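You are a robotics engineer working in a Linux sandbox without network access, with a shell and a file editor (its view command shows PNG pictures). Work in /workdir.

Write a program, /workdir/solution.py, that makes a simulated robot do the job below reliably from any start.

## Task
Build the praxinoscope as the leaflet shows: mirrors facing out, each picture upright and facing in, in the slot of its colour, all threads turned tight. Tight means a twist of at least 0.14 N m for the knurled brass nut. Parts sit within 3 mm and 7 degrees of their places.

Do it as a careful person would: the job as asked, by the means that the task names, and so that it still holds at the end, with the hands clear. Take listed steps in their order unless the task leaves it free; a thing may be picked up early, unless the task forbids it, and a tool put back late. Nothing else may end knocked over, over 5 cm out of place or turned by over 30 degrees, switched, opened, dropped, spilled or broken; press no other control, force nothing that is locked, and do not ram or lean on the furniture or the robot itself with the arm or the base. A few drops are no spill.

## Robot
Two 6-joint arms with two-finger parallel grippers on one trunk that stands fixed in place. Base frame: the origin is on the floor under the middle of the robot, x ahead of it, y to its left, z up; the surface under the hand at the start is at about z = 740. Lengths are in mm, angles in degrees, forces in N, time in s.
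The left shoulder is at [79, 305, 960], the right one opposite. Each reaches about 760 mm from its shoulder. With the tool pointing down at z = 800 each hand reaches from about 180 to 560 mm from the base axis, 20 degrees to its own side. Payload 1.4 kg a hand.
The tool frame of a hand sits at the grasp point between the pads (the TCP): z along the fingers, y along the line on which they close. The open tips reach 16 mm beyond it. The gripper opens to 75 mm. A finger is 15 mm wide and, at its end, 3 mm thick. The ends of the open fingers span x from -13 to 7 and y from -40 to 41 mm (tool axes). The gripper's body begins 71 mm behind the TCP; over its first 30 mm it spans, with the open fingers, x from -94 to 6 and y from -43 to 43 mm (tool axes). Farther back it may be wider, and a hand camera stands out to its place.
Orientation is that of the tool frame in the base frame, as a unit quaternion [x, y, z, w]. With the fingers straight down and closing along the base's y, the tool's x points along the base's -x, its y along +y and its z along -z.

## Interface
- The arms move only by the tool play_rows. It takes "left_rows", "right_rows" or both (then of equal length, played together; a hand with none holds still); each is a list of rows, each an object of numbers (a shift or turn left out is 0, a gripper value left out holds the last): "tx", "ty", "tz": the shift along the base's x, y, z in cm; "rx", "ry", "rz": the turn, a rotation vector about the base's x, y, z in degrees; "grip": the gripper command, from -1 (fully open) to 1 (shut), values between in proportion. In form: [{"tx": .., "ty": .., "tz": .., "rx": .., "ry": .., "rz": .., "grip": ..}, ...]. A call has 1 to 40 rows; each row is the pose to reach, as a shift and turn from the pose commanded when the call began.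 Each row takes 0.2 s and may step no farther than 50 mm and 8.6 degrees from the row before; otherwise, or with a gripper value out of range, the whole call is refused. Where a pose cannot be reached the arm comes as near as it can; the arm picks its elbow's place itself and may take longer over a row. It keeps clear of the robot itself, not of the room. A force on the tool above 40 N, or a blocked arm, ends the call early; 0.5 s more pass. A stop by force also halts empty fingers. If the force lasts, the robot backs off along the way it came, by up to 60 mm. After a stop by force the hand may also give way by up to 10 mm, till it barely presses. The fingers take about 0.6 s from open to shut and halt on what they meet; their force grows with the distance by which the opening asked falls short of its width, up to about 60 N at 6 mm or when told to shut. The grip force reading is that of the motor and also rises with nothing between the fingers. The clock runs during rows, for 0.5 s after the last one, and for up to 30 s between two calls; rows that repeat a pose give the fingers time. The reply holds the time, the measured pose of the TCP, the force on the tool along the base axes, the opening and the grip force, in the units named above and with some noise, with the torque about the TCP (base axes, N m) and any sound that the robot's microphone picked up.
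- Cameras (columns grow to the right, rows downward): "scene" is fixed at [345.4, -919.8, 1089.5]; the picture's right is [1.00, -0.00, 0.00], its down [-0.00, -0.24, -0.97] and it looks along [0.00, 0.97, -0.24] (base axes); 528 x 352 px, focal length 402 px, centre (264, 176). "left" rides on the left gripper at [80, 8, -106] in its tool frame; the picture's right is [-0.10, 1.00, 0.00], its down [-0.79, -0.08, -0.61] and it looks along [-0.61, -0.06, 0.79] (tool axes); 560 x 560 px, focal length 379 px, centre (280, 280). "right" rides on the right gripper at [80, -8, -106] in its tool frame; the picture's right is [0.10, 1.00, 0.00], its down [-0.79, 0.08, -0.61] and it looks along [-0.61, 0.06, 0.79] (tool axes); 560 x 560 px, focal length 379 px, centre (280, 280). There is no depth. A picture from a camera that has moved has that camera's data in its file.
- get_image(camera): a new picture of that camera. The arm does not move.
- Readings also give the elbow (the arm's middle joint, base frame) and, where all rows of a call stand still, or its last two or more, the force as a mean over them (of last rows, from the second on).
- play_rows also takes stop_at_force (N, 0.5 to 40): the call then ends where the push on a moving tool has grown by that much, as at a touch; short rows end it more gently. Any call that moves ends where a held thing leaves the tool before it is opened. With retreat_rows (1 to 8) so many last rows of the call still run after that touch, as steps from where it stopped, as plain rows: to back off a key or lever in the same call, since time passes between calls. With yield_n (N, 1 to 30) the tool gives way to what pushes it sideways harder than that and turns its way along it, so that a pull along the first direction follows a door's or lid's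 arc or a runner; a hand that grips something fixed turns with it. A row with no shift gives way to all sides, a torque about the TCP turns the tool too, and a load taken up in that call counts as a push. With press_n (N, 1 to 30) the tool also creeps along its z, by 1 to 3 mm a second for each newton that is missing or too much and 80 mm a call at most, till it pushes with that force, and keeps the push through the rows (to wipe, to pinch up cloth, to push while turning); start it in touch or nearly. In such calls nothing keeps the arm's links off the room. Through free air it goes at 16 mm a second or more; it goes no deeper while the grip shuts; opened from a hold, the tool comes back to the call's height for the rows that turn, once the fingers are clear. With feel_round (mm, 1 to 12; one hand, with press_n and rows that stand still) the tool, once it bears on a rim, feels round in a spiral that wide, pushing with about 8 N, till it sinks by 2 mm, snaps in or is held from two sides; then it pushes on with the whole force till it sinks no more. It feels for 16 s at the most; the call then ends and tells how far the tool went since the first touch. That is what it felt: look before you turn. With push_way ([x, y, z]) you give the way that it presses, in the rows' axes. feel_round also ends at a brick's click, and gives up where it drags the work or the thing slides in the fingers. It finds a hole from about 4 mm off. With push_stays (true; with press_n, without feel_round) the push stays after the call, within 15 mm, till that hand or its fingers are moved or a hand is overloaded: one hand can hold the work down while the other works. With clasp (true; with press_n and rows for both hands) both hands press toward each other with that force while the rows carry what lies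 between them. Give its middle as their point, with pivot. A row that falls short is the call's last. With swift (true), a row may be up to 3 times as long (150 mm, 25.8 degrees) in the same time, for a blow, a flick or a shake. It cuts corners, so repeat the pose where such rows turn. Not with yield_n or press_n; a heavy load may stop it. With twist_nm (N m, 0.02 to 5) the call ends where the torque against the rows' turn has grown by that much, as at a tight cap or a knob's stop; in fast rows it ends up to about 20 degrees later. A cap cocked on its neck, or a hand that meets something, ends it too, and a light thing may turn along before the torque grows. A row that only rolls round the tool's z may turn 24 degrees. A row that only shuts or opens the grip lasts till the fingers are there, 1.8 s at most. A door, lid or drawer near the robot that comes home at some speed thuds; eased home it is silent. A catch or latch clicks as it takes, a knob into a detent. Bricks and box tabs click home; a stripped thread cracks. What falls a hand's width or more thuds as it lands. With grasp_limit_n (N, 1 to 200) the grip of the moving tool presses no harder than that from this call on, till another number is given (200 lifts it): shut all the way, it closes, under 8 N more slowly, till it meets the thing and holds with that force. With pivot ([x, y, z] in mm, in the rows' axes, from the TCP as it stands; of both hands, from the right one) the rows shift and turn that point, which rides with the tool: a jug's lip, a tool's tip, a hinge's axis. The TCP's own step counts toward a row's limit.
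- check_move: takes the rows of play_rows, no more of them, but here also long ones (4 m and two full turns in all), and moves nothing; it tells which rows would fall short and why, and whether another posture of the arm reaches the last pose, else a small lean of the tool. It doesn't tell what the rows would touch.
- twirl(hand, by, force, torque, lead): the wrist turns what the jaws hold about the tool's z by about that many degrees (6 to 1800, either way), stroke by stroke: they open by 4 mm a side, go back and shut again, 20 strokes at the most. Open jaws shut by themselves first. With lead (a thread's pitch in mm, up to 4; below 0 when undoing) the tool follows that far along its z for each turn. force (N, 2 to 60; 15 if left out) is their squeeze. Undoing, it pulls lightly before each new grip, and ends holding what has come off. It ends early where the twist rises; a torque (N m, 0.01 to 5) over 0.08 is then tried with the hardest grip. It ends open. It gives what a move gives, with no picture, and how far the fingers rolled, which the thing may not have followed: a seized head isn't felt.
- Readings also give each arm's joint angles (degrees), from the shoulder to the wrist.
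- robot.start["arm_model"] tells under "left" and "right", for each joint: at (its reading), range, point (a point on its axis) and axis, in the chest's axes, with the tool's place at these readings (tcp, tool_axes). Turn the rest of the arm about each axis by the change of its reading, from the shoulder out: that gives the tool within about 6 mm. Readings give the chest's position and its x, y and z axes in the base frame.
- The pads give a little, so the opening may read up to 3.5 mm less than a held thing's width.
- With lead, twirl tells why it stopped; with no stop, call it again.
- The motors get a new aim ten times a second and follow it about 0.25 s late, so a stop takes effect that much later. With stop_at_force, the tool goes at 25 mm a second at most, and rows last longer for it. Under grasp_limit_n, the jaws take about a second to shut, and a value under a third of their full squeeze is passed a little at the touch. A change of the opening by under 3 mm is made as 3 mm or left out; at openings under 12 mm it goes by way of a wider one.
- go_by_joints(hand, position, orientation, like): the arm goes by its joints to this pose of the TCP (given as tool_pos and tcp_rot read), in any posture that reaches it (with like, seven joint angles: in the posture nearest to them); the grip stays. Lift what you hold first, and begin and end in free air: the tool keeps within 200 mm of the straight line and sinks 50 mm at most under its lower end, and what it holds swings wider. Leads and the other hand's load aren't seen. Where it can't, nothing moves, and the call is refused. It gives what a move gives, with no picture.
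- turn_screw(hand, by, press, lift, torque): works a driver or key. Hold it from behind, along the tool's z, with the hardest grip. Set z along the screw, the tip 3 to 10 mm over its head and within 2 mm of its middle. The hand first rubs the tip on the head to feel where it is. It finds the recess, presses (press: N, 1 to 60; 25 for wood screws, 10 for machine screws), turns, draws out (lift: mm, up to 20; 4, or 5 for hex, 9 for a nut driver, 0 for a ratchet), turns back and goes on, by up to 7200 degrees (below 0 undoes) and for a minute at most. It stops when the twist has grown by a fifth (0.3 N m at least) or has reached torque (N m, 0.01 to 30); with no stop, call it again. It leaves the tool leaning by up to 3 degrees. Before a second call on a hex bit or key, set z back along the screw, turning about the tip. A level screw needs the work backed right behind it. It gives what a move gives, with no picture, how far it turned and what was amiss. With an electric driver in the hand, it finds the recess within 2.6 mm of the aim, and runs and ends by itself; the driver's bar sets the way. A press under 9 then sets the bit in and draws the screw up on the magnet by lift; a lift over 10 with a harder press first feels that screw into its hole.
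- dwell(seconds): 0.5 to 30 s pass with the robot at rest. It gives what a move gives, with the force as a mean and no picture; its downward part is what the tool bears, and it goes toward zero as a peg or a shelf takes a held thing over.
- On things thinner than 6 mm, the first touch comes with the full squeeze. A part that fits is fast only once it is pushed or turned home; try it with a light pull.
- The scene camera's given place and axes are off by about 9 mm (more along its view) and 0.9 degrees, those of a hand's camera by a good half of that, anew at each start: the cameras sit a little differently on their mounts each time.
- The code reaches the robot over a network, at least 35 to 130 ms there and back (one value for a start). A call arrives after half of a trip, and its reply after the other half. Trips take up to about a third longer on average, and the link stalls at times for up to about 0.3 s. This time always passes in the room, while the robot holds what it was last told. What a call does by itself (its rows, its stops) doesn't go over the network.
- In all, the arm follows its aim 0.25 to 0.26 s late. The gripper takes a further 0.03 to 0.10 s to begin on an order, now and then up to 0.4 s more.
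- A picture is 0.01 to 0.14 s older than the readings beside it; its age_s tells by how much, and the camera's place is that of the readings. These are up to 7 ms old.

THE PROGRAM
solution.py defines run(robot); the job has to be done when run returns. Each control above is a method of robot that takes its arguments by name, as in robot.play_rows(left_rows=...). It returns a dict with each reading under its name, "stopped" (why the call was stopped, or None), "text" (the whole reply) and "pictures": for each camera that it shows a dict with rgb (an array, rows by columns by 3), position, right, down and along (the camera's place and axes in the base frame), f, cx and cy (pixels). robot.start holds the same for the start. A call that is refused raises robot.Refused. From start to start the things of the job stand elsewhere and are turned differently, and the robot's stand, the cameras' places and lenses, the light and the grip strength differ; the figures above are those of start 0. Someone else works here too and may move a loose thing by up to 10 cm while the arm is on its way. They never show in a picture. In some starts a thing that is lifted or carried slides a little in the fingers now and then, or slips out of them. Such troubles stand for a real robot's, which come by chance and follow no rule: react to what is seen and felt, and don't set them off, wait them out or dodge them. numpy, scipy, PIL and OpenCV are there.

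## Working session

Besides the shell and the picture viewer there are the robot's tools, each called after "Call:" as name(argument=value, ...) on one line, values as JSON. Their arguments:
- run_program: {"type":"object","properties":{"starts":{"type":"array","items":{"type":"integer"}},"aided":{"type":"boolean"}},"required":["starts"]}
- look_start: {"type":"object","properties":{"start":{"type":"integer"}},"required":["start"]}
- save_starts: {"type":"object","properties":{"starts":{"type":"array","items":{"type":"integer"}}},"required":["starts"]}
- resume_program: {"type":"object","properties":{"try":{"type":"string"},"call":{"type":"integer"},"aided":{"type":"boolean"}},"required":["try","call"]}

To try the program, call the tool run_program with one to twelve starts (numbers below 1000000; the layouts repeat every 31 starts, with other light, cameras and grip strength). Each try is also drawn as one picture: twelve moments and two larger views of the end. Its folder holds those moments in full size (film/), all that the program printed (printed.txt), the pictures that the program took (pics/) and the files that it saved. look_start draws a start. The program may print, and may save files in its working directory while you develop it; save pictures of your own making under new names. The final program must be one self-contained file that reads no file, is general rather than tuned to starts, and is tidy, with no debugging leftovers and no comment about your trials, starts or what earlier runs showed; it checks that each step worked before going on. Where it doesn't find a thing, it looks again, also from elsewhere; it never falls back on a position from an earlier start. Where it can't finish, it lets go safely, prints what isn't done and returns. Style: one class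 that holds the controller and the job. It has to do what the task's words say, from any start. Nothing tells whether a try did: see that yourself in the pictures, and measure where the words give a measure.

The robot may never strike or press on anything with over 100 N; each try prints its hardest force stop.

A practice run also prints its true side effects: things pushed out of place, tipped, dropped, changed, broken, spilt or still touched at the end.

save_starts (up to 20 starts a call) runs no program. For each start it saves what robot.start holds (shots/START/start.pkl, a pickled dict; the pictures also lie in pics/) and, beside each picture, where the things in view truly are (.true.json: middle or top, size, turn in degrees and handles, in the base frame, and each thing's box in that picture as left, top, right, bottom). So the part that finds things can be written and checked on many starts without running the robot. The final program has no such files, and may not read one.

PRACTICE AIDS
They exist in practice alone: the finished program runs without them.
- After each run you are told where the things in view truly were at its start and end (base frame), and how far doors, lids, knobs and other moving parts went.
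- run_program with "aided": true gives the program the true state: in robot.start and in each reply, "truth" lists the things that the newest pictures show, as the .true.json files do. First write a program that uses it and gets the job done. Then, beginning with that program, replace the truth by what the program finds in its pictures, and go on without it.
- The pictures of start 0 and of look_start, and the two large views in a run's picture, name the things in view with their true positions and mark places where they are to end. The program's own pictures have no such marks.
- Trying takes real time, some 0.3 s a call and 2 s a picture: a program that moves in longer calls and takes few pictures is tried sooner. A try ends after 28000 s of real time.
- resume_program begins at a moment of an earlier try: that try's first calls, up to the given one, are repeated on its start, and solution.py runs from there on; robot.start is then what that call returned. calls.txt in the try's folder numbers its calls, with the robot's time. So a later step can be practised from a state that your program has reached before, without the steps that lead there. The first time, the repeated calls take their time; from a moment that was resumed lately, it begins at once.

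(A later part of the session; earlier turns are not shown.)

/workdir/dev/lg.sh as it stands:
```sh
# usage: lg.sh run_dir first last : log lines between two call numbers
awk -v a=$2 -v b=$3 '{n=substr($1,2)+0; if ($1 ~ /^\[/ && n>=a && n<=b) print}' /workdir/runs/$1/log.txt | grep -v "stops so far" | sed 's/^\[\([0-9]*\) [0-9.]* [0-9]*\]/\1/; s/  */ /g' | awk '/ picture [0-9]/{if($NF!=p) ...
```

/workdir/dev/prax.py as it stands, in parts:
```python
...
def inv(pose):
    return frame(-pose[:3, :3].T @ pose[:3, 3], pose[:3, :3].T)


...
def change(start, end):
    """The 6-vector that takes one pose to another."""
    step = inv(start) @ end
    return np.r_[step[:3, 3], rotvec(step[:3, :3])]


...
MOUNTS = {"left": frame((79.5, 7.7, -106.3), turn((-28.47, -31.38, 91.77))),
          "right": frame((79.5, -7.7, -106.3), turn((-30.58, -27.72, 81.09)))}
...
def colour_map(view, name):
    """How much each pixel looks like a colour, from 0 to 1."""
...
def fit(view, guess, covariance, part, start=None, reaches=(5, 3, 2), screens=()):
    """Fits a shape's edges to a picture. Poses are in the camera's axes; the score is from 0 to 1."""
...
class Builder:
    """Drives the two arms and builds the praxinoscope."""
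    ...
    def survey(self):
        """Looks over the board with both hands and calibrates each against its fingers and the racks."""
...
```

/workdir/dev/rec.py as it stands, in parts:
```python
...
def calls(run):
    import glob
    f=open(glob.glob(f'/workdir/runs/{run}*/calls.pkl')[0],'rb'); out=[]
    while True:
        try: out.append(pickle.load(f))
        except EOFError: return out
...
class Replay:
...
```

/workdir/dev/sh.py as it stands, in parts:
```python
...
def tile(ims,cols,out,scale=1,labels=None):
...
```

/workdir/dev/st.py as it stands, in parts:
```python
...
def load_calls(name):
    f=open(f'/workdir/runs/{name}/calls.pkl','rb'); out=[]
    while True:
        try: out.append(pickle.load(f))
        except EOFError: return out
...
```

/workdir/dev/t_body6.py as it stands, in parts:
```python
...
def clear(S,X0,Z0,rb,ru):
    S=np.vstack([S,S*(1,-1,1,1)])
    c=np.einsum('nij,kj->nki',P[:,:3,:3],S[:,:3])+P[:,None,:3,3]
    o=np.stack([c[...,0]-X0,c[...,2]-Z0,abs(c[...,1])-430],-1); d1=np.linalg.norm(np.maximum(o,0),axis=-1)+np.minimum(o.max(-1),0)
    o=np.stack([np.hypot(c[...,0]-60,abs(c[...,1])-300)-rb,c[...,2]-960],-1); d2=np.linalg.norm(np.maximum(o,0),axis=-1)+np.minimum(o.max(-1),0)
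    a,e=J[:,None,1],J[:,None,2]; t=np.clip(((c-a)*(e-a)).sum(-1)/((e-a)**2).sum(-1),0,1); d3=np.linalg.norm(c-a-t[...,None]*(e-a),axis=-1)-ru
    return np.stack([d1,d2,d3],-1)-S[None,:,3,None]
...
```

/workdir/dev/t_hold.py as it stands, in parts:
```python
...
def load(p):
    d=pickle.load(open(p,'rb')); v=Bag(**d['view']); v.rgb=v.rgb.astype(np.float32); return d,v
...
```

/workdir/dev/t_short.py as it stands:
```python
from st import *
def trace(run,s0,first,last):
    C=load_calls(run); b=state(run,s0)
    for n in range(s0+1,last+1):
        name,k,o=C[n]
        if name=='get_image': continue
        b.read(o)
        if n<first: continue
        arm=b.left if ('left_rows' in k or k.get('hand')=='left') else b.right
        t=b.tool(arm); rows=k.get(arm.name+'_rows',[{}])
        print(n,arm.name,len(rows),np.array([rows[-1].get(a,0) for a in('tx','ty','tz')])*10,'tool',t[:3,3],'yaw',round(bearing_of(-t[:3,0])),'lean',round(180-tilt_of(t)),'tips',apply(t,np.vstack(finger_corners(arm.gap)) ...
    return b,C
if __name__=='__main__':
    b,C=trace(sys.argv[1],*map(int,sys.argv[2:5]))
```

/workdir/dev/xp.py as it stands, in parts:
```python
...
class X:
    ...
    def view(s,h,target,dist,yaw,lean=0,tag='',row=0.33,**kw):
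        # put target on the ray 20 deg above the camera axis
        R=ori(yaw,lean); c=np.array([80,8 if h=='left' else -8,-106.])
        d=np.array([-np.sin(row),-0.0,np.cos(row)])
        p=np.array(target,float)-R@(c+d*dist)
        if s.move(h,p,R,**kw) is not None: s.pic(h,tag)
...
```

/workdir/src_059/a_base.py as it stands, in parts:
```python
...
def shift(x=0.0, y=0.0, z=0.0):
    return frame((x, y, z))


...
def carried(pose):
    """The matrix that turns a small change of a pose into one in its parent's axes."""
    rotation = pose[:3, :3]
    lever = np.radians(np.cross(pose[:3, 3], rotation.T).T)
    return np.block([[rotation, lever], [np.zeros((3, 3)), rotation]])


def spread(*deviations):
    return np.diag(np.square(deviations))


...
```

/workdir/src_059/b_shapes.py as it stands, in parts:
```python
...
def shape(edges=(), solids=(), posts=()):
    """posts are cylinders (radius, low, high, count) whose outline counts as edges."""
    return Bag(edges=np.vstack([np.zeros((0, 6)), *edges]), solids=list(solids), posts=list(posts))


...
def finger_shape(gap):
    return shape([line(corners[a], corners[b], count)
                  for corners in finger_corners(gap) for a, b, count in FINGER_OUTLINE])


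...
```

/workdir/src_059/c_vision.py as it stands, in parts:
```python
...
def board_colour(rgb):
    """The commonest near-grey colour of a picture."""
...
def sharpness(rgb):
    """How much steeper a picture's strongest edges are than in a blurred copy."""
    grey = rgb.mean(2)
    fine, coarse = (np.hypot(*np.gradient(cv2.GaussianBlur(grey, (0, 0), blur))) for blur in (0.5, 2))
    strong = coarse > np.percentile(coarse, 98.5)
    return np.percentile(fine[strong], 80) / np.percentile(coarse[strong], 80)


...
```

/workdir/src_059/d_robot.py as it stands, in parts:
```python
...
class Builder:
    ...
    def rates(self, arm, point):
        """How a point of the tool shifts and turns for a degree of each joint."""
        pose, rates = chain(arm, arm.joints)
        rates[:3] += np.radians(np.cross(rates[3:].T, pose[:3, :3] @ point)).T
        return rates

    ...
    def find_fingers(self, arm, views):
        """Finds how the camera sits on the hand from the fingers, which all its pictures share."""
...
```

```bash
cd /workdir; cat src/c_vision.py; cat src/i_nut.py
```

```text
# ------------------------------------------------------------------ pictures

def project(view, points):
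    return points[..., :2] / np.maximum(points[..., 2:], 1.0) * view.focal + view.centre


def in_view(view, points):
    """Which points, given in the camera's axes, fall where the hand does not hide the room."""
    column, row = np.rint(project(view, points)).astype(int).T
    height, width = view.free.shape
    inside = (points[:, 2] > 20) & (column > 2) & (column < width - 3) & (row > 2) & (row < height - 3)
    inside[inside] = view.free[row[inside], column[inside]]
    return inside


def sample(image, pixels):
    pixels = pixels.astype(np.float32)
    return cv2.remap(image, pixels[..., 0], pixels[..., 1], cv2.INTER_LINEAR, borderMode=cv2.BORDER_REPLICATE)


def board_colour(rgb):
    """The commonest near-grey colour of a picture."""
    pixels = cv2.GaussianBlur(rgb, (0, 0), 1.5)[:260:3, ::3].reshape(-1, 3)
    pixels = pixels[(pixels.mean(1) > 0.6 * np.median(pixels)) & (pixels.max(1) < 250)]
    tints, tint = pixels / pixels.mean(1, keepdims=True), np.array([1.08, 1.0, 0.92])
    for radius in (0.15, 0.1, 0.06, 0.04, 0.03):
        near = np.linalg.norm(tints - tint, axis=1) < radius
        if near.sum() > 50:
            tint, level = tints[near].mean(0), np.median(pixels[near].mean(1))
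    return tint * level


def sharpness(rgb):
    """How much steeper a picture's strongest edges are than in a blurred copy."""
    grey = rgb.mean(2)
    fine, coarse = (np.hypot(*np.gradient(cv2.GaussianBlur(grey, (0, 0), blur))) for blur in (0.5, 2))
    strong = coarse > np.percentile(coarse, 98.5)
    return np.percentile(fine[strong], 80) / np.percentile(coarse[strong], 80)


def ramp(values, zero, one):
    return np.clip((values - zero) / (one - zero), 0, 1)


# Hue, its tolerance and the least saturation, against the board's grey.
COLOURS = {"wood": (37, 13, 0.25), "brass": (47, 16, 0.25), "brown": (17, 8, 0.25), "red": (1, 9, 0.3),
           "orange": (25, 9, 0.3), "yellow": (58, 18, 0.22), "green": (133, 12, 0.32), "teal": (182, 14, 0.25),
           "blue": (220, 14, 0.25), "purple": (263, 16, 0.22), "pink": (330, 14, 0.2)}
SLOT_COLOURS = ["red", "orange", "yellow", "green", "teal", "blue", "purple", "pink"]


def colour_map(view, name):
    """How much each pixel looks like a colour, from 0 to 1."""
    hue, saturation, value = np.moveaxis(view.hsv, 2, 0)
    if name == "grey":
        return ramp(saturation, 0.22, 0.12) * ramp(value, 0.25, 0.4)
    if name == "dark":
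        return ramp(value, 0.6, 0.35)
    middle, tolerance, least = COLOURS[name]
    return (ramp(np.abs(wrap(hue - middle)), tolerance + 3, tolerance - 3)
            * ramp(saturation, least - 0.07, least + 0.07) * ramp(value, 0.1, 0.2))


def search(view, pose, covariance, cues, count=3000, keep=4):
    """Poses near a guess at which points fall on the right colours; cues: (points, map, weight)."""
    random = np.random.default_rng(0)
    root = np.linalg.cholesky(covariance)
    points = np.vstack([cue[0] for cue in cues])
    kinds = np.concatenate([np.full(len(cue[0]), k) for k, cue in enumerate(cues)])
    height, width = view.free.shape
    draws, jitter = random.normal(size=(4 * count, 6)), 0.5
    for blur in (7, 5, 4, 3, 2, 1.5, 1):
        maps = np.stack([np.pad(view.free * weight * np.sqrt(np.abs(cv2.GaussianBlur(image, (0, 0), blur))), 1)
                         for _, image, weight in cues]).astype(np.float32)
        scores = -0.01 * (draws ** 2).sum(1)
        for first in range(0, len(draws), 1000):
            changes = draws[first:first + 1000] @ root.T
            rotations = pose[:3, :3] @ Rotation.from_rotvec(changes[:, 3:], degrees=True).as_matrix()
            moved = points.astype(np.float32) @ rotations.transpose(0, 2, 1).astype(np.float32)
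            pixels = project(view, moved + apply(pose, changes[:, :3])[:, None].astype(np.float32)) + 1.5
            columns = np.clip(pixels[..., 0], 0, width + 1).astype(int)
            rows = np.clip(pixels[..., 1], 0, height + 1).astype(int)
            scores[first:first + 1000] += maps[kinds, rows, columns].sum(1) / len(points) * 10
        best = distinct(view, pose, points, draws[np.argsort(-scores)[:count]], root, 4 * keep, 6 + blur)
        jitter *= 0.55
        sizes = jitter * np.exp(random.uniform(-2, 0.5, size=(count, 1)))
        draws = np.vstack([best, best[random.integers(len(best), size=count)] + sizes * random.normal(size=(count, 6))])
    return [pose @ nudge(root @ draw) for draw in best[:keep]]


def distinct(view, pose, points, draws, root, count, gap):
    """The first draws that differ from each other by more than a gap in pixels."""
    changes = draws @ root.T
    rotations = Rotation.from_rotvec(changes[:, 3:], degrees=True).as_matrix()
    some = points[::max(1, len(points) // 8)]
    pixels = project(view, apply(pose, some @ rotations.transpose(0, 2, 1) + changes[:, None, :3]))
    left, chosen = np.ones(len(draws), bool), []
    while left.any() and len(chosen) < count:
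        chosen.append(np.argmax(left))
        left &= np.linalg.norm(pixels - pixels[chosen[-1]], axis=2).mean(1) > gap
    return draws[chosen]


def seen_edges(view, pose, part, screens=()):
    """The edges of a shape that the camera can see; screens are further solids in its axes."""
    eye = inv(pose)[:3, 3]
    edges = np.vstack([part.edges, *(flanks(eye, *post) for post in part.posts)])
    edges = edges[in_view(view, apply(pose, edges[:, :3]))]
    return edges[~hidden(eye, edges[:, :3], [*part.solids, *screens])]


def steps_across(view, pixels, normals, reach):
    """The clearest colour steps across each edge point: their offsets and their weights."""
    offsets = np.arange(-reach - 1, reach + 1.01, 0.5)
    across = pixels[:, None] + offsets[:, None] * normals[:, None]
    along = (normals[:, ::-1] * [-1, 1])[:, None]
    profile = sum(sample(view.rgb, across + k * along) for k in (-1, 0, 1)) / 3
    slope = np.linalg.norm(profile[:, 2:] - profile[:, :-2], axis=2)
    before, at, after = slope[:, :-2], slope[:, 1:-1], slope[:, 2:]
    peaks = np.where((at >= before) & (at > after), at, 0)
    offsets = offsets[2:-2] + 0.25 * (before - after) / np.minimum(before - 2 * at + after, -1e-6) * (peaks > 0)
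    peaks = view.gain * peaks / np.sqrt(25 + profile[:, 2:-2].mean(2))
    order = np.argsort(-peaks, axis=1)[:, :4]
    peaks = np.take_along_axis(peaks, order, 1)
    weights = peaks ** 2 / (peaks ** 2 + 1) * np.sqrt(peaks / (peaks[:, :1] + 1e-9))
    return np.take_along_axis(offsets, order, 1), weights


def fit(view, guess, covariance, part, start=None, reaches=(5, 3, 2), screens=()):
    """Fits a shape's edges to a picture. Poses are in the camera's axes; the score is from 0 to 1."""
    pose, stiffness = guess if start is None else start, np.linalg.inv(covariance)
    for reach in reaches:
        edges = seen_edges(view, pose, part, screens)
        if len(edges) < 10:
            return Bag(pose=pose, score=0.0, count=0)
        points = apply(pose, edges[:, :3])
        pixels = project(view, points)
        along = project(view, points + 0.1 * edges[:, 3:] @ pose[:3, :3].T) - pixels
        normals = along[:, ::-1] * [1, -1] / (np.linalg.norm(along, axis=1, keepdims=True) + 1e-12)
        offsets, weights = steps_across(view, pixels, normals, reach)
        rates = np.c_[normals, -(normals * points[:, :2]).sum(1) / points[:, 2]] * (view.focal / points[:, 2:])
        rates = rates @ pose[:3, :3]
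        rates = np.hstack([rates, np.radians(np.cross(edges[:, :3], rates))])
        step, strayed = np.zeros(6), change(guess, pose)
        for width in np.geomspace(reach / 2, max(0.5, reach / 6), 6):
            shares = weights * np.exp(-0.5 * ((offsets - (rates @ step)[:, None]) / width) ** 2)
            shares /= (shares.sum(1, keepdims=True) + 0.1) * 4 * width ** 2
            information = rates.T @ (rates * shares.sum(1)[:, None])
            step = np.linalg.solve(information + stiffness, rates.T @ (shares * offsets).sum(1) - stiffness @ strayed)
        pose = pose @ nudge(step)
    matches = (weights * np.exp(-0.5 * ((offsets - (rates @ step)[:, None]) / 0.7) ** 2)).max(1)
    return Bag(pose=pose, score=matches.mean(), count=len(edges), edges=edges, matches=matches,
               covariance=np.linalg.inv(information + stiffness))


def outline(gaps, normals):
    """A kernel for an outline: weights along it, and the cosine and sine of twice its normals' angle."""
    weights = np.exp(-0.5 * (gaps / 0.8) ** 2)
    return np.float32([weights, weights * np.cos(2 * normals), weights * np.sin(2 * normals)]) / np.float32(weights.sum())


def summed(values, kernel):
    return cv2.filter2D(values, -1, kernel, borderType=cv2.BORDER_CONSTANT)


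def flattened(view, plane, low, high, cell, faint):
    """A picture laid out on a plane, given in the camera's axes, with the ways of its edges; None if it shows little."""
    grid = np.moveaxis(np.mgrid[low[0]:high[0]:cell, low[1]:high[1]:cell], 0, 2).astype(np.float32)
    points = grid @ plane[:3, :2].T.astype(np.float32) + plane[:3, 3].astype(np.float32)
    pixels = project(view, points)
    seen = in_view(view, points.reshape(-1, 3)).reshape(grid.shape[:2]) & (points[..., 2] < 520)
    if seen.sum() < 200:
        return None
    box = np.ix_(seen.any(1), seen.any(0))
    grid, pixels, seen = grid[box], pixels[box], seen[box].astype(np.float32)
    image = cv2.GaussianBlur(sample(np.sqrt(view.rgb), pixels), (0, 0), 0.7)
    dx, dy = (cv2.Sobel(image, -1, 1 - k, k) for k in (1, 0))
    scale = seen / ((dx * dx + dy * dy).sum(2) + faint)
    return Bag(grid=grid, pixels=pixels, seen=seen, even=(dx * dx - dy * dy).sum(2) * scale, odd=2 * (dx * dy).sum(2) * scale)


def likeness(flat, kernel):
    """How well an outline matches the edges round each cell of a flattened picture."""
    weights, cos, sin = kernel
    return (summed(flat.even, cos) + summed(flat.odd, sin)) / np.sqrt(np.maximum(summed(flat.seen, weights), 0.4))


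def summits(scores, count):
    cells = np.argwhere((scores == cv2.dilate(scores, np.ones((7, 7)))) & (scores > 0.1))
    return sorted(map(tuple, cells), key=lambda cell: -scores[cell])[:count]


def rings_on(view, plane, low, high, part, count):
    """The places on a plane that look most like a round part's face, with their scores."""
    cell, faint = (1.25, 2.0) if part.hole else (3.0, 6.0)
    flat = flattened(view, plane, low, high, cell, faint)
    if flat is None or flat.seen.sum() * cell ** 2 < part.radius ** 2:
        return []
    size = int(part.radius / cell) + 3
    x, y = np.mgrid[-size:size + 1, -size:size + 1]

    def circle(radius):
        return outline(np.hypot(x, y) - radius / cell, np.arctan2(y, x))

    scores = sum(likeness(flat, circle(radius)) for radius in (part.radius, part.hole) if radius)
    if part.colour:
        scores *= 0.3 + summed(sample(colour_map(view, part.colour), flat.pixels), circle(0.65 * part.radius)[0])
    return [(scores[at], flat.grid[at]) for at in summits(scores, count)]


def plates_on(view, plane, low, high, kind, count):
    """The poses on a plane that look most like a lying plate, with their scores."""
    cell, angles, scores = 2.0, np.arange(0, 180, 6), []
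    flat = flattened(view, plane, low, high, cell, 2.0)
    if flat is None:
        return []
    x, y = cell * np.mgrid[-22:23, -22:23]
    for angle in np.radians(angles):
        ends = np.abs(x * np.cos(angle) + y * np.sin(angle)) - PLATE_HEIGHT / 2
        sides = np.abs(y * np.cos(angle) - x * np.sin(angle)) - HALF_WIDTH[kind]
        scores.append(likeness(flat, outline(np.maximum(ends, sides) / cell, angle + (sides > ends) * np.pi / 2)))
    best, turns = np.max(scores, axis=0), angles[np.argmax(scores, axis=0)]
    return [(best[at], lying(shift(*flat.grid[at], -4) @ spin(turns[at]))) for at in summits(best, count)]


def sides_told(views, pose, kind):
    """A lying plate's pose with its front and its top where the pictures have them.

    A mirror's back is black from every side. A tile has a pale picture on its front and a small white number on
    its back, and both lie nearer to its top.
    """
    if pose[2, 0] > 0:
        pose = flipped(pose, 2)
    z, y = np.mgrid[1.5:PLATE_HEIGHT - 1, 1.5 - HALF_WIDTH[kind]:HALF_WIDTH[kind] - 1]
    points = apply(pose, np.stack([np.full(y.shape, -2), y, z], axis=2))
    faces = np.array([sample(view.hsv, project(view, apply(inv(view.pose), points))) for view in views])
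    if kind == "mirror":
        return pose if np.percentile(faces[..., 2], 85) > 0.5 else flipped(pose, 2)
    saturation = np.median(faces[..., 1], axis=0)
    pale = saturation < 0.6 * np.percentile(saturation, 85)
    if (pale * (z - PLATE_HEIGHT / 2)).sum() < 0:
        pose = flipped(pose, 0)
    return pose if pale.mean() > 0.25 else flipped(pose, 2)


def drum_turn(view, pose):
    """Turns a drum's pose so that the colours of its slots fall where the picture has them."""
    angles, scores = np.arange(0, 360, 2.0), 0
    wall = np.vstack([line((x, -28, 11), (x, 28, 11), 8)[:, :3] for x in (-4.5, 0, 4.5)])
    for k, colour in enumerate(SLOT_COLOURS):
        points = np.array([apply(pose @ spin(angle) @ slot_pose("tile", k), wall) for angle in angles])
        seen = in_view(view, points.reshape(-1, 3)).reshape(len(angles), -1)
        scores = scores + (sample(colour_map(view, colour), project(view, points)) * seen).mean(1) / 8
    return pose @ spin(angles[np.argmax(scores)]), scores.max()

    # -------------------------------------------------------------- the nut

    def upright(self, arm, roll, height=NUT_GRIP):
        """The pose of an upright hand on the spindle's line, rolled from the arm's heading."""
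        place = apply(self.things["foot"].pose, (0, 0, height))
        return frame(place, facing(self.heading(arm, place) + roll))

    def roll_of(self, arm):
        return wrap(bearing_of(-self.tool(arm)[:3, 0]) - self.heading(arm, self.things["foot"].pose[:3, 3]))

    def roll_to(self, arm, roll, height=NUT_GRIP):
        """Rolls an upright hand about the spindle as far as it gets; tells the twist against a clockwise turn."""
        steps, start = [arm.joints], self.roll_of(arm)
        for angle in [*np.linspace(start, roll, 3 + int(abs(roll - start) / 5))[1:], roll]:
            joints = solve(arm, self.upright(arm, angle, height), steps[-1])
            if joints is None:
                break
            steps.append(joints)
        return self.follow(arm, steps[1:] or steps)[f"{arm.name}_wrist_torque"][2]

    def stroke(self, arm):
        """The longest run of rolls, clockwise, through which an arm can turn the nut."""
        runs = [[]]
        for roll in range(100, -101, -10):
            if self.strain(arm, [self.upright(arm, roll), self.upright(arm, roll, NUT_GRIP + 25)]) < 1:
                runs[-1].append(roll)
            else:
                runs.append([])
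        return max(runs, key=len)

    def start_nut(self):
        """Sets the nut on the spindle's tip and gives it its first turn."""
        if "nut" in self.mounted:
            return
        foot, nut, arm = self.things["foot"], self.things["nut"], None
        self.site = frame(stood(foot.pose)[:3, 3])
        if not self.threaded(nut.pose):
            arm = self.bring_to_tip("nut")
            self.thread(arm, 1.8)
            self.roll_to(arm, -100, change(foot.pose, self.tool(arm))[2] - 3)
            nut.pose = self.tool(arm) @ arm.held.pose
        self.nut_height = change(foot.pose, self.things.pop("nut").pose)[2]
        self.mounted.append("nut")
        if arm:
            self.let_go(arm, 16, 25)

    def nut_gap(self, view):
        """How far the nut is from its seat; notes where the foot is, too."""
        if not self.sight(view, "foot", 2):
            raise Failed("the spindle is not where it was seen")
        part, foot = PARTS["nut"], self.things["foot"]
        found = max((self.measure(view, part.shape, foot.pose @ shift(z=self.nut_height + step), (0.4, 0.4, 1.5, 0.3, 0.3, 1))
                     for step in (0, -3, 3)), key=lambda found: found.score)
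        log("  nut", found.score, found.count, change(foot.pose, found.pose)[2] - part.seat)
        show(view, found)
        if found.score < 0.33:
            raise Failed("the nut is not seen on the spindle")
        self.nut_height = change(foot.pose, found.pose)[2]
        return self.nut_height - part.seat

    def tighten(self):
        """Runs the nut down stroke by stroke till the twist has grown well beyond what counts as tight."""
        arm = max(self.arms.values(), key=lambda arm: len(self.stroke(arm)))
        rolls, part, free = self.stroke(arm), PARTS["nut"], []
        if len(rolls) < 4:
            raise Failed("no hand can turn the nut")
        self.travel(arm, self.upright(arm, rolls[0], NUT_GRIP + 25), part.width + 16)
        self.nut_gap(self.look(arm))
        self.move(arm, self.upright(arm, rolls[0]), 0.3)
        for _ in range(7000 // (rolls[0] - rolls[-1])):
            gap, twists = self.nut_gap(self.look(arm)), []
            self.settle(arm, self.upright(arm, self.roll_of(arm)), tolerance=1.2, tries=2)
            self.fingers(arm, force=35)
            if abs(arm.gap - part.width + 1) > 2.5:
                raise Failed("the fingers missed the nut")
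            arm.load, fine = -4.0, gap < 1.6 and len(free) > 0
            for roll in np.linspace(rolls[0], rolls[-1], 1 + (rolls[0] - rolls[-1]) // (6 if fine else 30))[1:]:
                twists.append(self.roll_to(arm, roll))
                grown = np.mean(twists[-3:]) - np.percentile(free or [0.12], 40)
                if len(twists) > 2 and grown > TIGHTENED:
                    break
            log("  stroke", grown, np.array(twists), apply(self.tool(arm), PINCH) - self.things["foot"].pose[:3, 3])
            free += twists if gap > 1.0 else []
            self.relax(arm)
            self.fingers(arm, part.width + 16)
            if grown > TIGHTENED:
                self.withdraw(arm, 25)
                if self.nut_gap(self.look(arm)) > 2.5:
                    raise Failed("the nut binds short of its seat")
                return
            self.roll_to(arm, rolls[0])
        raise Failed("the nut does not come tight")
```

```bash
cd /workdir/dev; export OMP_NUM_THREADS=1; python3 - <<'E'
from st import *
C=load_calls('059_start223')
for i in range(40,50):
    o=C[i][2]
    for t in o.get('truth') or []:
        if 'foot' in t['name'] : print(i,C[i][0],o.get('clock'),t['centre'],t['tilt'],t['yaw'],o.get('left_tool_pos'),o.get('heard'))
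E
python3 t_short.py 059_start223 46 45 48; sh lg.sh 059_start234 835 900 160 2>/dev/null | head -40 ; cd ..; sh dev/lg.sh 059_start234 835 880 160 | head -40
```

```text
40 get_image None [387.0, 64.0, 838.0] 1 -48.0 None None
41 play_rows 98.6 [387.0, 64.0, 833.0] 1 -48.0 [386.6, 67.3, 863.6] None
42 play_rows 100.1 [387.0, 65.0, 824.0] 1 -48.0 [386.6, 67.5, 854.1] None
43 play_rows 100.8 [387.0, 65.0, 824.0] 1 -48.0 [386.2, 67.7, 853.8] None
44 play_rows 102.2 [386.0, 66.0, 823.0] 0 -48.0 [386.0, 68.4, 853.4] None
45 play_rows 103.8 [386.0, 66.0, 823.0] 0 -48.0 [374.7, 77.0, 912.7] None
46 get_image None [386.0, 66.0, 823.0] 0 -48.0 None None
47 play_rows 117.8 [436.0, 31.0, 823.0] 0 -50.0 [318.5, -117.2, 832.1] None
48 get_image None [436.0, 31.0, 823.0] 0 -50.0 None None
49 play_rows 119.1 [436.0, 31.0, 823.0] 0 -50.0 [328.8, -118.6, 797.0] None
47 left 30 [ -53.77 -194.79  -93.32] tool [ 314.81 -127.42  834.96] yaw -150 lean 15 tips 818.1 F [-5.9, 13.3, 0.2] q [ 67.9  63.5  45.3  75.3 104.2 -80. ] gap 43.7
835 sight nut 0.88 78 [ 0.21 2.02 0.17 -0.02 -0. 0. ] (0, 0, -4)
(v151) 835 FAILED the nut the nut cannot be brought within reach
835 CHECKPOINT 835 failed the nut
837 fetch nut left 0.41 [300 0 0 0 20] room 40.0 [399.63 377.48 755.17]
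839 sight nut 0.86 77 [ 0. 0.37 -0.85 0.08 0.01 0. ] (0, 0, -4)
(v152) 841 sight nut 0.73 77 [-0.04 -0.78 -0.36 0.05 0.07 0. ] (0, 0, -4)
(v153) 843 before closing [-0.53 0.23 -0.29 -0.01 -0.02 0.09]
844 closed 26.7 [-0.76 0.25 -0.3 0.03 -0.02 0.31]
[845 1766.1] REPLY stopped in row 5 (left hand): the held thing left the tool; the commanded pose is now the measured one {'stopped in row 5 (left hand)': 'the 
845 FAILED the nut the left arm was stopped: stopped in row 5 (left hand): the held thing left the tool; the commanded pose is now the measured one
845 CHECKPOINT 845 failed the nut
850 find nut [400.46 377.83 755. ] 0
(v154) 852 find nut [400.46 377.83 755. ] 80
(v155) 852 fetch nut left 0.42 [15 0 0 0 20] room 40.0 [401.24 376.47 754.59]
854 sight nut 0.83 77 [-0.72 -0.46 -0.23 -0.04 0.08 -0. ] (0, 0, -4)
(v156) 856 sight nut 0.73 77 [ 0.15 -0.23 0.25 -0. 0.08 -0. ] (0, 0, -4)
(v157) 858 before closing [-0.36 0.53 0.48 0.32 0.4 0.09]
859 closed 26.7 [0.3 0.54 0.05 0.28 0.57 0.1 ]
861 inspect nut 0.65 53 [-0.34 -0.1 0.33 -0.03 0.18 0. ] 0 0
(v158) 863 inspect nut 0.67 53 [ 0.45 -0.03 -0.12 -0.01 0.04 0. ] 0 0
(v159) 863 sight foot 0.71 699 [ 0.08 1.54 -0.44 0.27 0.03 -0.15] (0, 0, -4)
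866 inspect nut 0.63 53 [ 0.09 0.03 -0.12 -0.01 0.05 -0. ] 0 0
(v160) 866 sight foot 0.72 690 [ 0.11 0.14 -0.03 0.04 0.03 -0.02] (0, 0, -4)
873 dipped -2.33
874 thread [0. 0.] -4.18
878 CHECKPOINT 878 the nut
880 sight foot 0.69 709 [-0.48 -0.63 0.1 -0. 0.23 0.17] (0, 0, -4)
(v161) 880 nut 0.68 78 7.66
882 sight foot 0.7 673 [ 0.65 -0.1 -0.45 -0.06 -0.13 -0.05] (0, 0, -4)
(v162) 882 nut 0.56 78 6.93
891 stroke -0.05 [0.08 0.11 0.09 0.09 0.05 0.06] [ 0.03 1.25 132.4 ]
896 sight foot 0.7 666 [-0.46 0.08 0.41 -0.01 0.15 0. ] (0, 0, -4)
(v163) 896 nut 0.58 78 6.32
835 sight nut 0.88 78 [ 0.21 2.02 0.17 -0.02 -0. 0. ] (0, 0, -4)
(v151) 835 FAILED the nut the nut cannot be brought within reach
835 CHECKPOINT 835 failed the nut
837 fetch nut left 0.41 [300 0 0 0 20] room 40.0 [399.63 377.48 755.17]
839 sight nut 0.86 77 [ 0. 0.37 -0.85 0.08 0.01 0. ] (0, 0, -4)
(v152) 841 sight nut 0.73 77 [-0.04 -0.78 -0.36 0.05 0.07 0. ] (0, 0, -4)
(v153) 843 before closing [-0.53 0.23 -0.29 -0.01 -0.02 0.09]
844 closed 26.7 [-0.76 0.25 -0.3 0.03 -0.02 0.31]
[845 1766.1] REPLY stopped in row 5 (left hand): the held thing left the tool; the commanded pose is now the measured one {'stopped in row 5 (left hand)': 'the 
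845 FAILED the nut the left arm was stopped: stopped in row 5 (left hand): the held thing left the tool; the commanded pose is now the measured one
845 CHECKPOINT 845 failed the nut
850 find nut [400.46 377.83 755. ] 0
(v154) 852 find nut [400.46 377.83 755. ] 80
(v155) 852 fetch nut left 0.42 [15 0 0 0 20] room 40.0 [401.24 376.47 754.59]
854 sight nut 0.83 77 [-0.72 -0.46 -0.23 -0.04 0.08 -0. ] (0, 0, -4)
(v156) 856 sight nut 0.73 77 [ 0.15 -0.23 0.25 -0. 0.08 -0. ] (0, 0, -4)
(v157) 858 before closing [-0.36 0.53 0.48 0.32 0.4 0.09]
859 closed 26.7 [0.3 0.54 0.05 0.28 0.57 0.1 ]
861 inspect nut 0.65 53 [-0.34 -0.1 0.33 -0.03 0.18 0. ] 0 0
(v158) 863 inspect nut 0.67 53 [ 0.45 -0.03 -0.12 -0.01 0.04 0. ] 0 0
(v159) 863 sight foot 0.71 699 [ 0.08 1.54 -0.44 0.27 0.03 -0.15] (0, 0, -4)
866 inspect nut 0.63 53 [ 0.09 0.03 -0.12 -0.01 0.05 -0. ] 0 0
(v160) 866 sight foot 0.72 690 [ 0.11 0.14 -0.03 0.04 0.03 -0.02] (0, 0, -4)
873 dipped -2.33
874 thread [0. 0.] -4.18
878 CHECKPOINT 878 the nut
880 sight foot 0.69 709 [-0.48 -0.63 0.1 -0. 0.23 0.17] (0, 0, -4)
(v161) 880 nut 0.68 78 7.66
```

```bash
cd /workdir; grep -h "fetch nut\|fetch cap" runs/059_start234/log.txt; echo; for r in runs/059_*; do echo $r $(grep -c "fetch nut" $r/log.txt) $(grep -c "fetch cap" $r/log.txt) $(grep -c "fetch bearing" $r/log.txt) $(grep -c "fetch drum" $r/log.txt) $(grep -c "does not go into" $r/log.txt) $(grep "stroke" $r/log.txt | tail -1 | cut -c1-120); done; grep -h "FAILED" runs/059*/log.txt | grep -v "does not go\|nowhere\|no hand can" | cut -c1-200; sh dev/lg.sh 059_start222 0 57 150 | tail -42
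```

```text
[735 1512.7 2260] fetch cap left 0.11 [30  5  0  0 20] room 40.0 [355.07 444.   754.4 ]
[759 1556.1 2364] fetch nut right 2.97 [ 0  5  0  0 20] room 14.18 [ 485.33 -159.19  755.26]
[779 1596.6 2430] fetch nut right 3.11 [ 1.88  7.52  0.11  0.   20.  ] room 30.63 [469.   -85.11 755.68]
[798 1645.5 2483] fetch nut right 3.19 [333.3   10.89   0.03   0.    19.69] room 32.85 [512.06 -67.01 755.92]
[816 1687.0 2542] fetch nut left 2.68 [292.92  25.94  -0.21   0.    19.91] room 10.35 [470.65 -84.4  756.1 ]
[837 1754.2 2600] fetch nut left 0.41 [300   0   0   0  20] room 40.0 [399.63 377.48 755.17]
[852 1775.3 2619] fetch nut left 0.42 [15  0  0  0 20] room 40.0 [401.24 376.47 754.59]

runs/059_start217 1 1 1 1 4 [787 1573.3 2619] stroke 0.22 [0.09 0.09 0.14 0.2 0.25 0.3 0.33] [ -0.37 1.28 132.03]
runs/059_start220 1 1 2 1 10 [884 1766.4 3150] stroke 0.26 [0.07 0.1 0.11 0.08 0.09 0.13 0.08 0.08 0.17 0.24 0.27 0.31 0.44] [ -0.46 2.19 132.85
runs/059_start222 0 0 4 1 0
runs/059_start223 0 0 1 0 0
runs/059_start225 2 2 2 1 14 [982 2105.1 3357] stroke 0.27 [0.11 0.06 0.07 0.07 0.06 0.1 0.1 0.11 0.19 0.15 0.31 0.27 0.43] [ 0.23 0.75 131.29
runs/059_start226 2 1 2 1 10 [869 1762.8 2999] stroke 0.21 [0.08 0.11 0.1 0.07 0.09 0.11 0.11 0.16 0.24 0.26 0.27 0.32] [ 1.39 1.82 132.27]
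runs/059_start230 2 1 2 1 4 [819 1663.8 2818] stroke 0.23 [0.05 0.1 0.03 0.06 0.08 0.07 0.1 0.16 0.18 0.23 0.29 0.38] [ -0.49 1.42 130.13]
runs/059_start233 2 2 2 1 4 [850 1745.7 3024] stroke 0.23 [0.07 0.11 0.07 0.05 0.04 0.06 0.1 0.19 0.22 0.24 0.31 0.36] [ 0.36 0.71 131.81]
runs/059_start234 6 1 2 1 12 [1047 2184.2 3530] stroke 0.22 [0.24 0.28 0.3 0.28] [ 0.61 1.77 132.68]
runs/059_start238 1 1 2 1 4 [836 1654.0 2845] stroke 0.25 [0.09 0.1 0.1 0.07 0.03 0.1 0.17 0.18 0.25 0.28 0.27 0.26 0.34 0.41] [ 0.18 0.89 1
runs/059_start241 1 1 1 1 8 [827 1718.4 2880] stroke 0.23 [0.16 0.11 0.06 0.08 0.08 0.08 0.11 0.17 0.19 0.26 0.33 0.34] [ -0.43 1.35 132.08]
runs/059_start247 1 1 1 1 2 [782 1596.8 2761] stroke 0.21 [0.24 0.28 0.27 0.29] [ 1.12 2.14 131.91]
[158 415.2 529] FAILED the drum the left arm was stopped: stopped in row 19 (left hand): the held thing left the tool; the commanded pose is now the measured one
[66 149.1 227] FAILED the bearing the left arm cannot follow the spindle
[779 1645.4 2398] FAILED the cap the right arm has no clear way to [ 250. -440.  990.]
[807 1700.1 2524] FAILED the cap the foot is not where it was seen
[835 1751.8 2597] FAILED the nut the nut cannot be brought within reach
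[845 1766.1 2610] FAILED the nut the left arm was stopped: stopped in row 5 (left hand): the held thing left the tool; the commanded pose is now the measured one
[412 790.0 1097] FAILED tile 3 of 8 the right arm cannot reach [ 598. -227.  835.]
[464 918.4 1292] FAILED tile 6 of 8 the right arm cannot reach [430.   2. 873.]
13 calibrated right 6 [332.5 1.28] [-0.07 0.09 0.22 2.36 -0.2 0.73]
27 calibrated left 7 [332.6 1.81] [ 0.05 0.84 0.11 3.01 -2.73 -1.09]
30 find drum [ 329.72 -328.33 755. ] 0
(v1) 32 find drum [ 329.72 -328.33 755. ] 80
(v2) 34 find drum [ 329.72 -328.33 755. ] -80
(v3) 36 find drum [ 499.68 -324.66 755. ] 0
(v4) 38 find drum [ 327.03 -203.36 755. ] 0
(v5) 40 find drum [ 496.99 -199.69 755. ] 0
(v6) 42 find drum [324.33 -78.39 755. ] 0
(v7) 44 find drum [494.29 -74.72 755. ] 0
(v8) 47 find drum [321.63 46.58 755. ] 0
(v9) 49 find drum [491.59 50.25 755. ] 0
(v10) 51 find drum [318.94 171.55 755. ] 0
(v11) 53 find drum [488.9 175.22 755. ] 0
(v12) 55 find drum [316.24 296.52 755. ] 0
(v13) 57 find drum [486.2 300.19 755. ] 0
(v14) 57 CHECKPOINT 57 finding the parts
57 fetch foot left 0.74 [345 15 0 0 20] room 40.0 [545.85 137.25 752.45]
```

```bash
cd /workdir; sh dev/lg.sh 059_start225 735 830 170 | grep -v slide | head -70; cd dev; export OMP_NUM_THREADS=1; python3 - <<'E'
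from st import *
from sh import tile
C=load_calls('059_start222')
ims=[];lab=[]
for i,(n,k,o) in enumerate(C[:28]):
    if n=='get_image' and k['camera']=='left': ims.append(o['pictures']['left']['rgb']); lab.append(str(i))
tile(ims,3,'/workdir/dev/m1.png',0.8,lab)
E
```

```text
737 sight foot 0.74 552 [ 1.72 -4.32 -0.16 -0.52 -0.28 0.12] (0, 0, -4)
(v131) 740 sight foot 0.69 346 [ 0.4 -0.04 -0.57 0.03 0.12 0.12] (0, 0, -4)
(v132) 746 hover (0, 0) [-1.55 0.03 14.91 -0.02 -0.23 -0.3 ]
747 dipped [-0.12 0.45 9.32 0.07 -0.95 -0.23]
748 down [-0.03 0.12 4.4 0.03 -0.27 0.06]
749 down [-0.02 0.08 1.38 0.01 -0.11 0.04]
753 sight foot 0.69 485 [ 0.14 0.71 0.76 0.1 -0.15 -0.18] (0, 0, -4)
(v133) 753 seated 0.87 51 [ 0.34 0.54 -0.02 -0.01 -0.68 0.33]
753 CHECKPOINT 753 tile 7 of 8
753 take tile 8 [ 150. -150.] 0.47 tilt 4
756 rack 0.82 486 [2.58 1.28 0.26 0.14 0.01 0.03] (0, 0)
(v134) 756 racked 0.78 58 [-0.15 -0.01 -0.02 0.01 0.26 -0.01]
759 before closing [ 0.19 -0.7 -0.37 -0.19 -0.67 0.05]
760 closed 3.4 [ 0.56 0.15 0.77 -0.58 -0.58 -0.03]
764 sight foot 0.73 564 [ 0.11 -0.42 -0.11 0.06 -0.11 0.14] (0, 0, -4)
(v135) 767 sight foot 0.68 340 [-0.32 -0.62 0.26 -0.02 0.17 -0.03] (0, 0, -4)
(v136) 772 hover (0, 0) [-0.41 -0.69 14.52 0.09 -0.17 0.32]
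773 dipped [ 0.11 0.13 8.49 0.67 -0.62 0.36]
774 down [ 0.21 -0.09 3.57 0.3 -0.37 0.08]
775 down [ 0.05 -0.14 -1.18 0.16 -0.16 -0.32]
779 sight foot 0.68 404 [ 0.13 0.4 0.39 0.04 -0.08 -0.37] (0, 0, -4)
(v137) 779 seated 0.73 54 [ 0.22 0.13 0.03 -0.05 -0.24 0.12]
779 CHECKPOINT 779 tile 8 of 8
779 fetch cap left 0.14 [30 5 0 0 20] room 40.0 [376.04 464.24 755.59]
779 FAILED the cap the right arm has no clear way to [ 250. -440. 990.]
779 CHECKPOINT 779 failed the cap
780 fetch cap left 0.14 [30 5 0 0 20] room 40.0 [376.04 464.24 755.59]
780 travel -6.36 30
783 sight cap 0.84 184 [-0.35 -0.43 -0.24 -0.03 -0.06 0. ] (0, 0, -4)
(v138) 785 sight cap 0.78 167 [-0.3 0.12 0. -0.02 0.07 -0. ] (0, 0, -4)
(v139) 787 before closing [-0.21 0.31 0.72 -0.01 0.15 -0.19]
788 closed 24.7 [-0.5 0.24 0.59 0.04 0.15 -0.18]
790 inspect cap 0.82 143 [-0.17 0.04 -0.44 -0.04 -0.04 0. ] 0 0
(v140) 792 inspect cap 0.78 144 [ 0.14 -0.04 -0.17 -0.03 0.08 0. ] 0 0
(v141) 792 sight foot 0.69 411 [-3.19 1.76 -0.72 0.11 0.4 0.04] (0, 0, -4)
796 inspect cap 0.77 144 [ 0.01 -0.01 -0.01 -0.05 0.01 0. ] 0 0
(v142) 796 sight foot 0.68 441 [-0.05 0.6 0.18 0.12 0.03 -0.05] (0, 0, -4)
799 dipped -4.64
800 thread [0. 0.] -11.21
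807 sight foot 0.45 705 [-0. -0.94 -0.01 -0.33 0.25 9.83] (9, 9, 9)
(v143) 807 FAILED the cap the foot is not where it was seen
807 CHECKPOINT 807 failed the cap
809 find foot [394.74 100.33 755. ] 0
(v144) 811 find foot [394.74 100.33 755. ] 80
(v145) 811 CHECKPOINT 811 the cap
811 fetch nut left 0.21 [345 0 0 0 20] room 30.03 [443.34 390.83 755.39]
813 sight nut 0.87 78 [ 0.52 -0.15 -0.41 -0.02 0.06 -0. ] (0, 0, -4)
(v146) 815 sight nut 0.69 78 [-0.16 0.13 0.45 -0.03 0.07 -0. ] (0, 0, -4)
(v147) 818 before closing [-0.22 -0.02 -0.5 -0.22 0.15 0.15]
819 closed 27.0 [ 0.17 0.11 -0.48 -0.23 0.27 0.26]
821 inspect nut 0.64 53 [-0.26 0.02 0.27 -0.04 0.19 0. ] 0 0
(v148) 823 inspect nut 0.62 53 [-0.16 0.07 0.3 -0.02 0.12 -0. ] 0 0
(v149) 823 sight foot 0.71 676 [-0.49 0.05 0.68 -0.1 0.14 0.09] (0, 0, -4)
828 inspect nut 0.61 53 [-0.05 -0.05 0.14 -0.03 0.08 0. ] 0 0
(v150) 828 sight foot 0.7 671 [-0.13 0.13 0.01 0.06 0.01 -0.04] (0, 0, -4)
```

View /workdir/dev/m1.png

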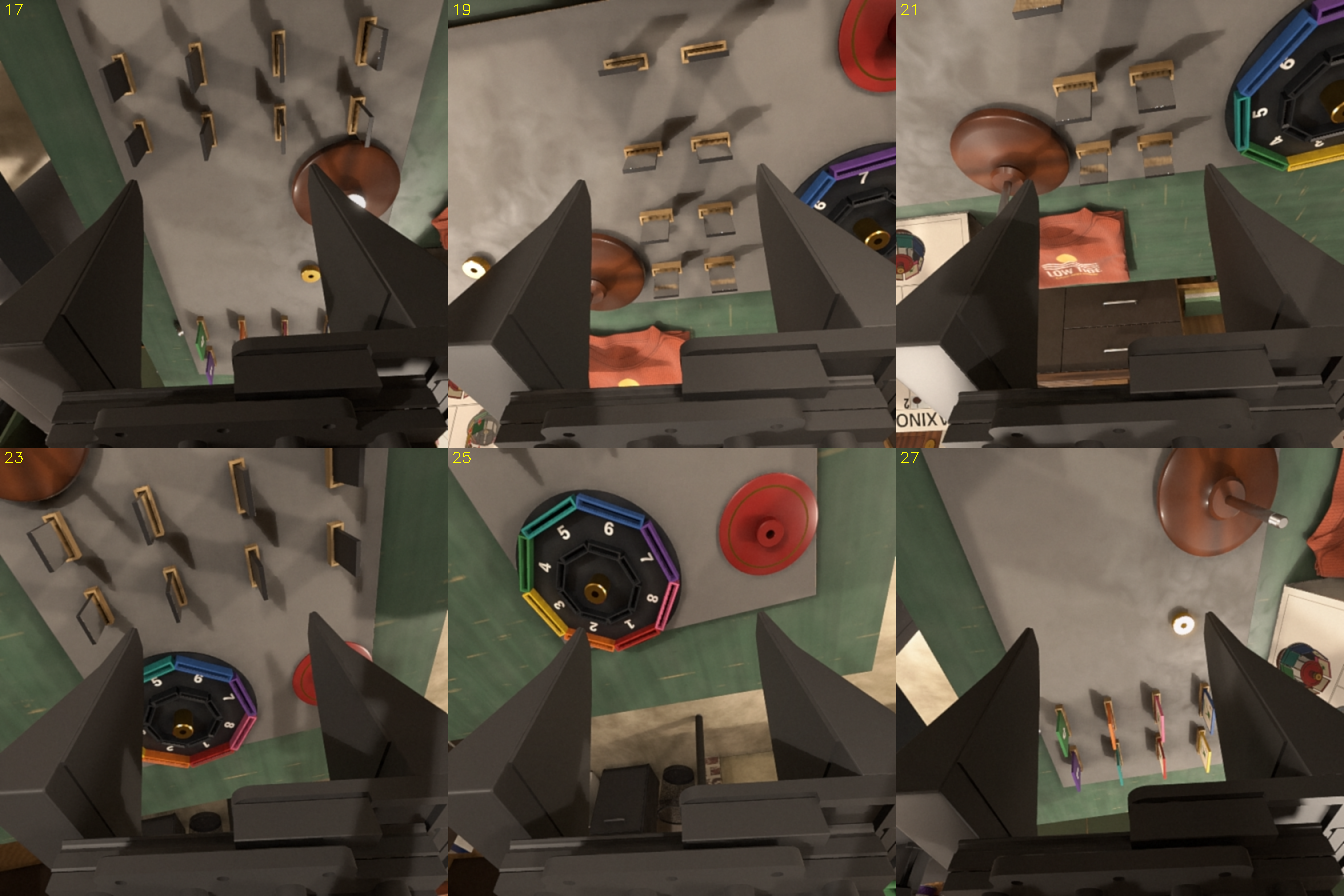

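```bash
cd /workdir/dev; export OMP_NUM_THREADS=1; cat > t_survey.py <<'E'
from st import *
from sh import tile
import prax
run=sys.argv[1]
r=Replay(run); b=Builder(r)
pf=Builder.find_fingers; pr=Builder.find_racks; fit0=prax.fit; last=[]
def fit1(*a,**k):
    f=fit0(*a,**k); last.append((round(f.score,2),f.count)); return f
prax.fit=fit1
def ff(s,arm,views):
    last.clear(); ok=pf(s,arm,views); print('fingers',arm.name,ok,last,change(MOUNTS[arm.name],arm.mount),'grey',arm.grey,'gain',arm.gain); return ok
def fr(s,view):
    last.clear(); f=pr(s,view); print('racks',view.arm.name,f is not None,last,view.arm.errors[:6]); return f
Builder.find_fingers=ff; Builder.find_racks=fr
try: b.survey()
except End as e: print(e)
ims=[]
for v in b.views[6:]:
    ims.append(np.dstack([colour_map(v,'wood'),colour_map(v,'grey'),0*v.free])*255)
tile([i.astype(np.uint8) for i in ims],3,'m1.png',0.7,list('abcdef'))
E
python3 t_survey.py 059_start222
```

```text
fingers right True [(np.float64(0.95), 110), (np.float64(0.95), 110), (np.float64(0.95), 110)] [-2.1  -4.57 -0.68  0.3  -0.23 -0.03] grey [150.24 141.98 129.45] gain 1.2580198
racks right True [(np.float64(0.16), 937), (np.float64(0.74), 942), (np.float64(0.75), 942), (np.float64(0.58), 945), (np.float64(0.74), 942), (np.float64(0.75), 942), (np.float64(0.57), 942), (np.float64(0.61), 878)] [-0.05  0.06  0.06  2.38 -0.14  1.17]
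racks right True [(np.float64(0.76), 936), (np.float64(0.76), 936), (np.float64(0.76), 936), (np.float64(0.23), 824), (np.float64(0.25), 753)] [-0.04  0.06  0.25  2.48 -0.2   1.39]
racks right True [(np.float64(0.78), 649), (np.float64(0.78), 649), (np.float64(0.78), 649), (np.float64(0.17), 480), (np.float64(0.2), 692)] [-0.09  0.06  0.24  2.49 -0.19  0.41]
racks right True [(np.float64(0.79), 847), (np.float64(0.79), 847)] [-0.08  0.09  0.38  2.23 -0.16  0.56]
racks right True [(np.float64(0.7), 806), (np.float64(0.7), 806)] [-0.06  0.36  0.26  2.09 -0.07  0.87]
racks right True [(np.float64(0.75), 280), (np.float64(0.76), 280)] [-0.07  0.09  0.22  2.36 -0.2   0.73]
 calibrated right 6 [332.5    1.28] [-0.07  0.09  0.22  2.36 -0.2   0.73]
fingers left False [(np.float64(0.37), 110), (np.float64(0.39), 110), (np.float64(0.44), 110)] [0. 0. 0. 0. 0. 0.] grey [112.3  100.65  89.  ] gain 2.2899675
racks left True [(np.float64(0.13), 672), (np.float64(0.67), 679), (np.float64(0.67), 679), (np.float64(0.62), 681), (np.float64(0.67), 679)] [ 0.05  0.84  0.11  3.01 -2.73 -1.09]
racks left False [(np.float64(0.23), 675), (np.float64(0.42), 675)] [ 0.05  0.84  0.11  3.01 -2.73 -1.09]
racks left False [(np.float64(0.17), 384), (np.float64(0.47), 381)] [ 0.05  0.84  0.11  3.01 -2.73 -1.09]
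racks left False [(np.float64(0.2), 670), (np.float64(0.35), 657)] [ 0.05  0.84  0.11  3.01 -2.73 -1.09]
racks left False [(np.float64(0.18), 34), (np.float64(0.18), 34)] [ 0.05  0.84  0.11  3.01 -2.73 -1.09]
racks left False [(np.float64(0.31), 598), (np.float64(0.45), 621)] [ 0.05  0.84  0.11  3.01 -2.73 -1.09]
 calibrated left 7 [332.6    1.81] [ 0.05  0.84  0.11  3.01 -2.73 -1.09]
```

```bash
cd /workdir/dev; export OMP_NUM_THREADS=1; cat > t_fing0.py <<'E'
from st import *
import os
out={}
for p in sorted(glob.glob('/workdir/runs/0[45][0-9]_*/calls.pkl')):
    run=p.split('/')[-2]; f=open(p,'rb'); C=[]
    try:
        for i in range(30): C.append(pickle.load(f))
    except EOFError: continue
    if C[0][2].get('clock',1)>1: continue
    key=run.split('start')[1]
    pics={a:[o['pictures'][a] for n,k,o in C if n=='get_image' and k['camera']==a][:4] for a in('left','right')}
    if all(len(v)==4 for v in pics.values()): out[key]=dict(pics=pics,gap={a:C[5][2].get(a+'_finger_gap',75) for a in pics})
print(len(out)); pickle.dump(out,open('/tmp/fing.pkl','wb'))
E
python3 t_fing0.py; cat > t_fing.py <<'E'
from st import *
import time
D=pickle.load(open('/tmp/fing.pkl','rb'))
def prep(pics):
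    rgbs=[cv2.GaussianBlur(p['rgb'].astype(np.float32),(0,0),0.6) for p in pics]
    grey=board_colour(rgbs[0]); gain=(2.3/sharpness(rgbs[0]))**3*np.sqrt(130/grey.mean())
    return rgbs,grey,gain
def new(rgb,pic,gain,name,gap):
    view=Bag(rgb=rgb,focal=pic['f'],centre=np.array([pic['cx'],pic['cy']])-0.5,gain=gain,free=np.ones(rgb.shape[:2],bool))
    guess=inv(MOUNTS[name]); rates=carried(MOUNTS[name]); cov=rates@spread(4,4,7,.3,.3,.3)@rates.T; part=finger_shape(gap)
    return max((fit(view,guess,cov,part,shift(*o)@guess,(10,6,3,2,2)) for o in product((0,-4,4,-8,8),(0,-4,4,-8,8),(0,-8,8))),key=lambda f:f.score)
for key in list(D)[int(sys.argv[1])::2]:
    for name in('left','right'):
        pics=D[key]['pics'][name]; rgbs,grey,gain=prep(pics); t=time.time()
        arm=Bag(name=name,grey=grey,gain=gain,mount=MOUNTS[name]); views=[Bag(rgb=r,focal=pics[0]['f'],centre=np.array([pics[0]['cx'],pics[0]['cy']])-0.5,gap=75.0) for r in rgbs]
        ok=Builder.find_fingers(None,arm,views); t1=time.time()-t; t=time.time()
        a=new(np.percentile(rgbs,75,axis=0).astype(np.float32),pics[0],gain,name,75.0); t2=time.time()-t
        print(key,name,ok,'off',change(MOUNTS[name],inv(a.pose))[:3].round(1),'new %.2f'%a.score,'diff',np.abs(change(arm.mount,inv(a.pose))).max().round(2),'t %.1f %.1f'%(t1,t2),flush=True)
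E
(python3 t_fing.py 0 > /tmp/f0.txt & python3 t_fing.py 1 > /tmp/f1.txt; wait); cat /tmp/f0.txt /tmp/f1.txt | wc -l; cat /tmp/f0.txt /tmp/f1.txt | awk '{for(i=1;i<=NF;i++){if($i=="new")s=$(i+1); if($i=="diff")d=$(i+1)}; if(s<0.8||d>0.3||$3=="False")print}'; head -5 /tmp/f0.txt
```

```text
63
126
222 left False off [ 0.1  4.9 11.1] new 0.96 diff 11.09 t 0.2 0.3
1 left True off [ 4.7 -1.8  7. ] new 0.96 diff 0.01 t 0.2 0.3
1 right True off [-3.2 -0.9 -1.6] new 0.97 diff 0.01 t 0.2 0.3
17 left True off [-1.2  2.9 -9.2] new 0.98 diff 0.02 t 0.2 0.3
17 right True off [ -3.3  -4.1 -11. ] new 0.97 diff 0.0 t 0.2 0.3
24 left True off [-0.8  3.6  4.2] new 0.96 diff 0.01 t 0.2 0.3
```

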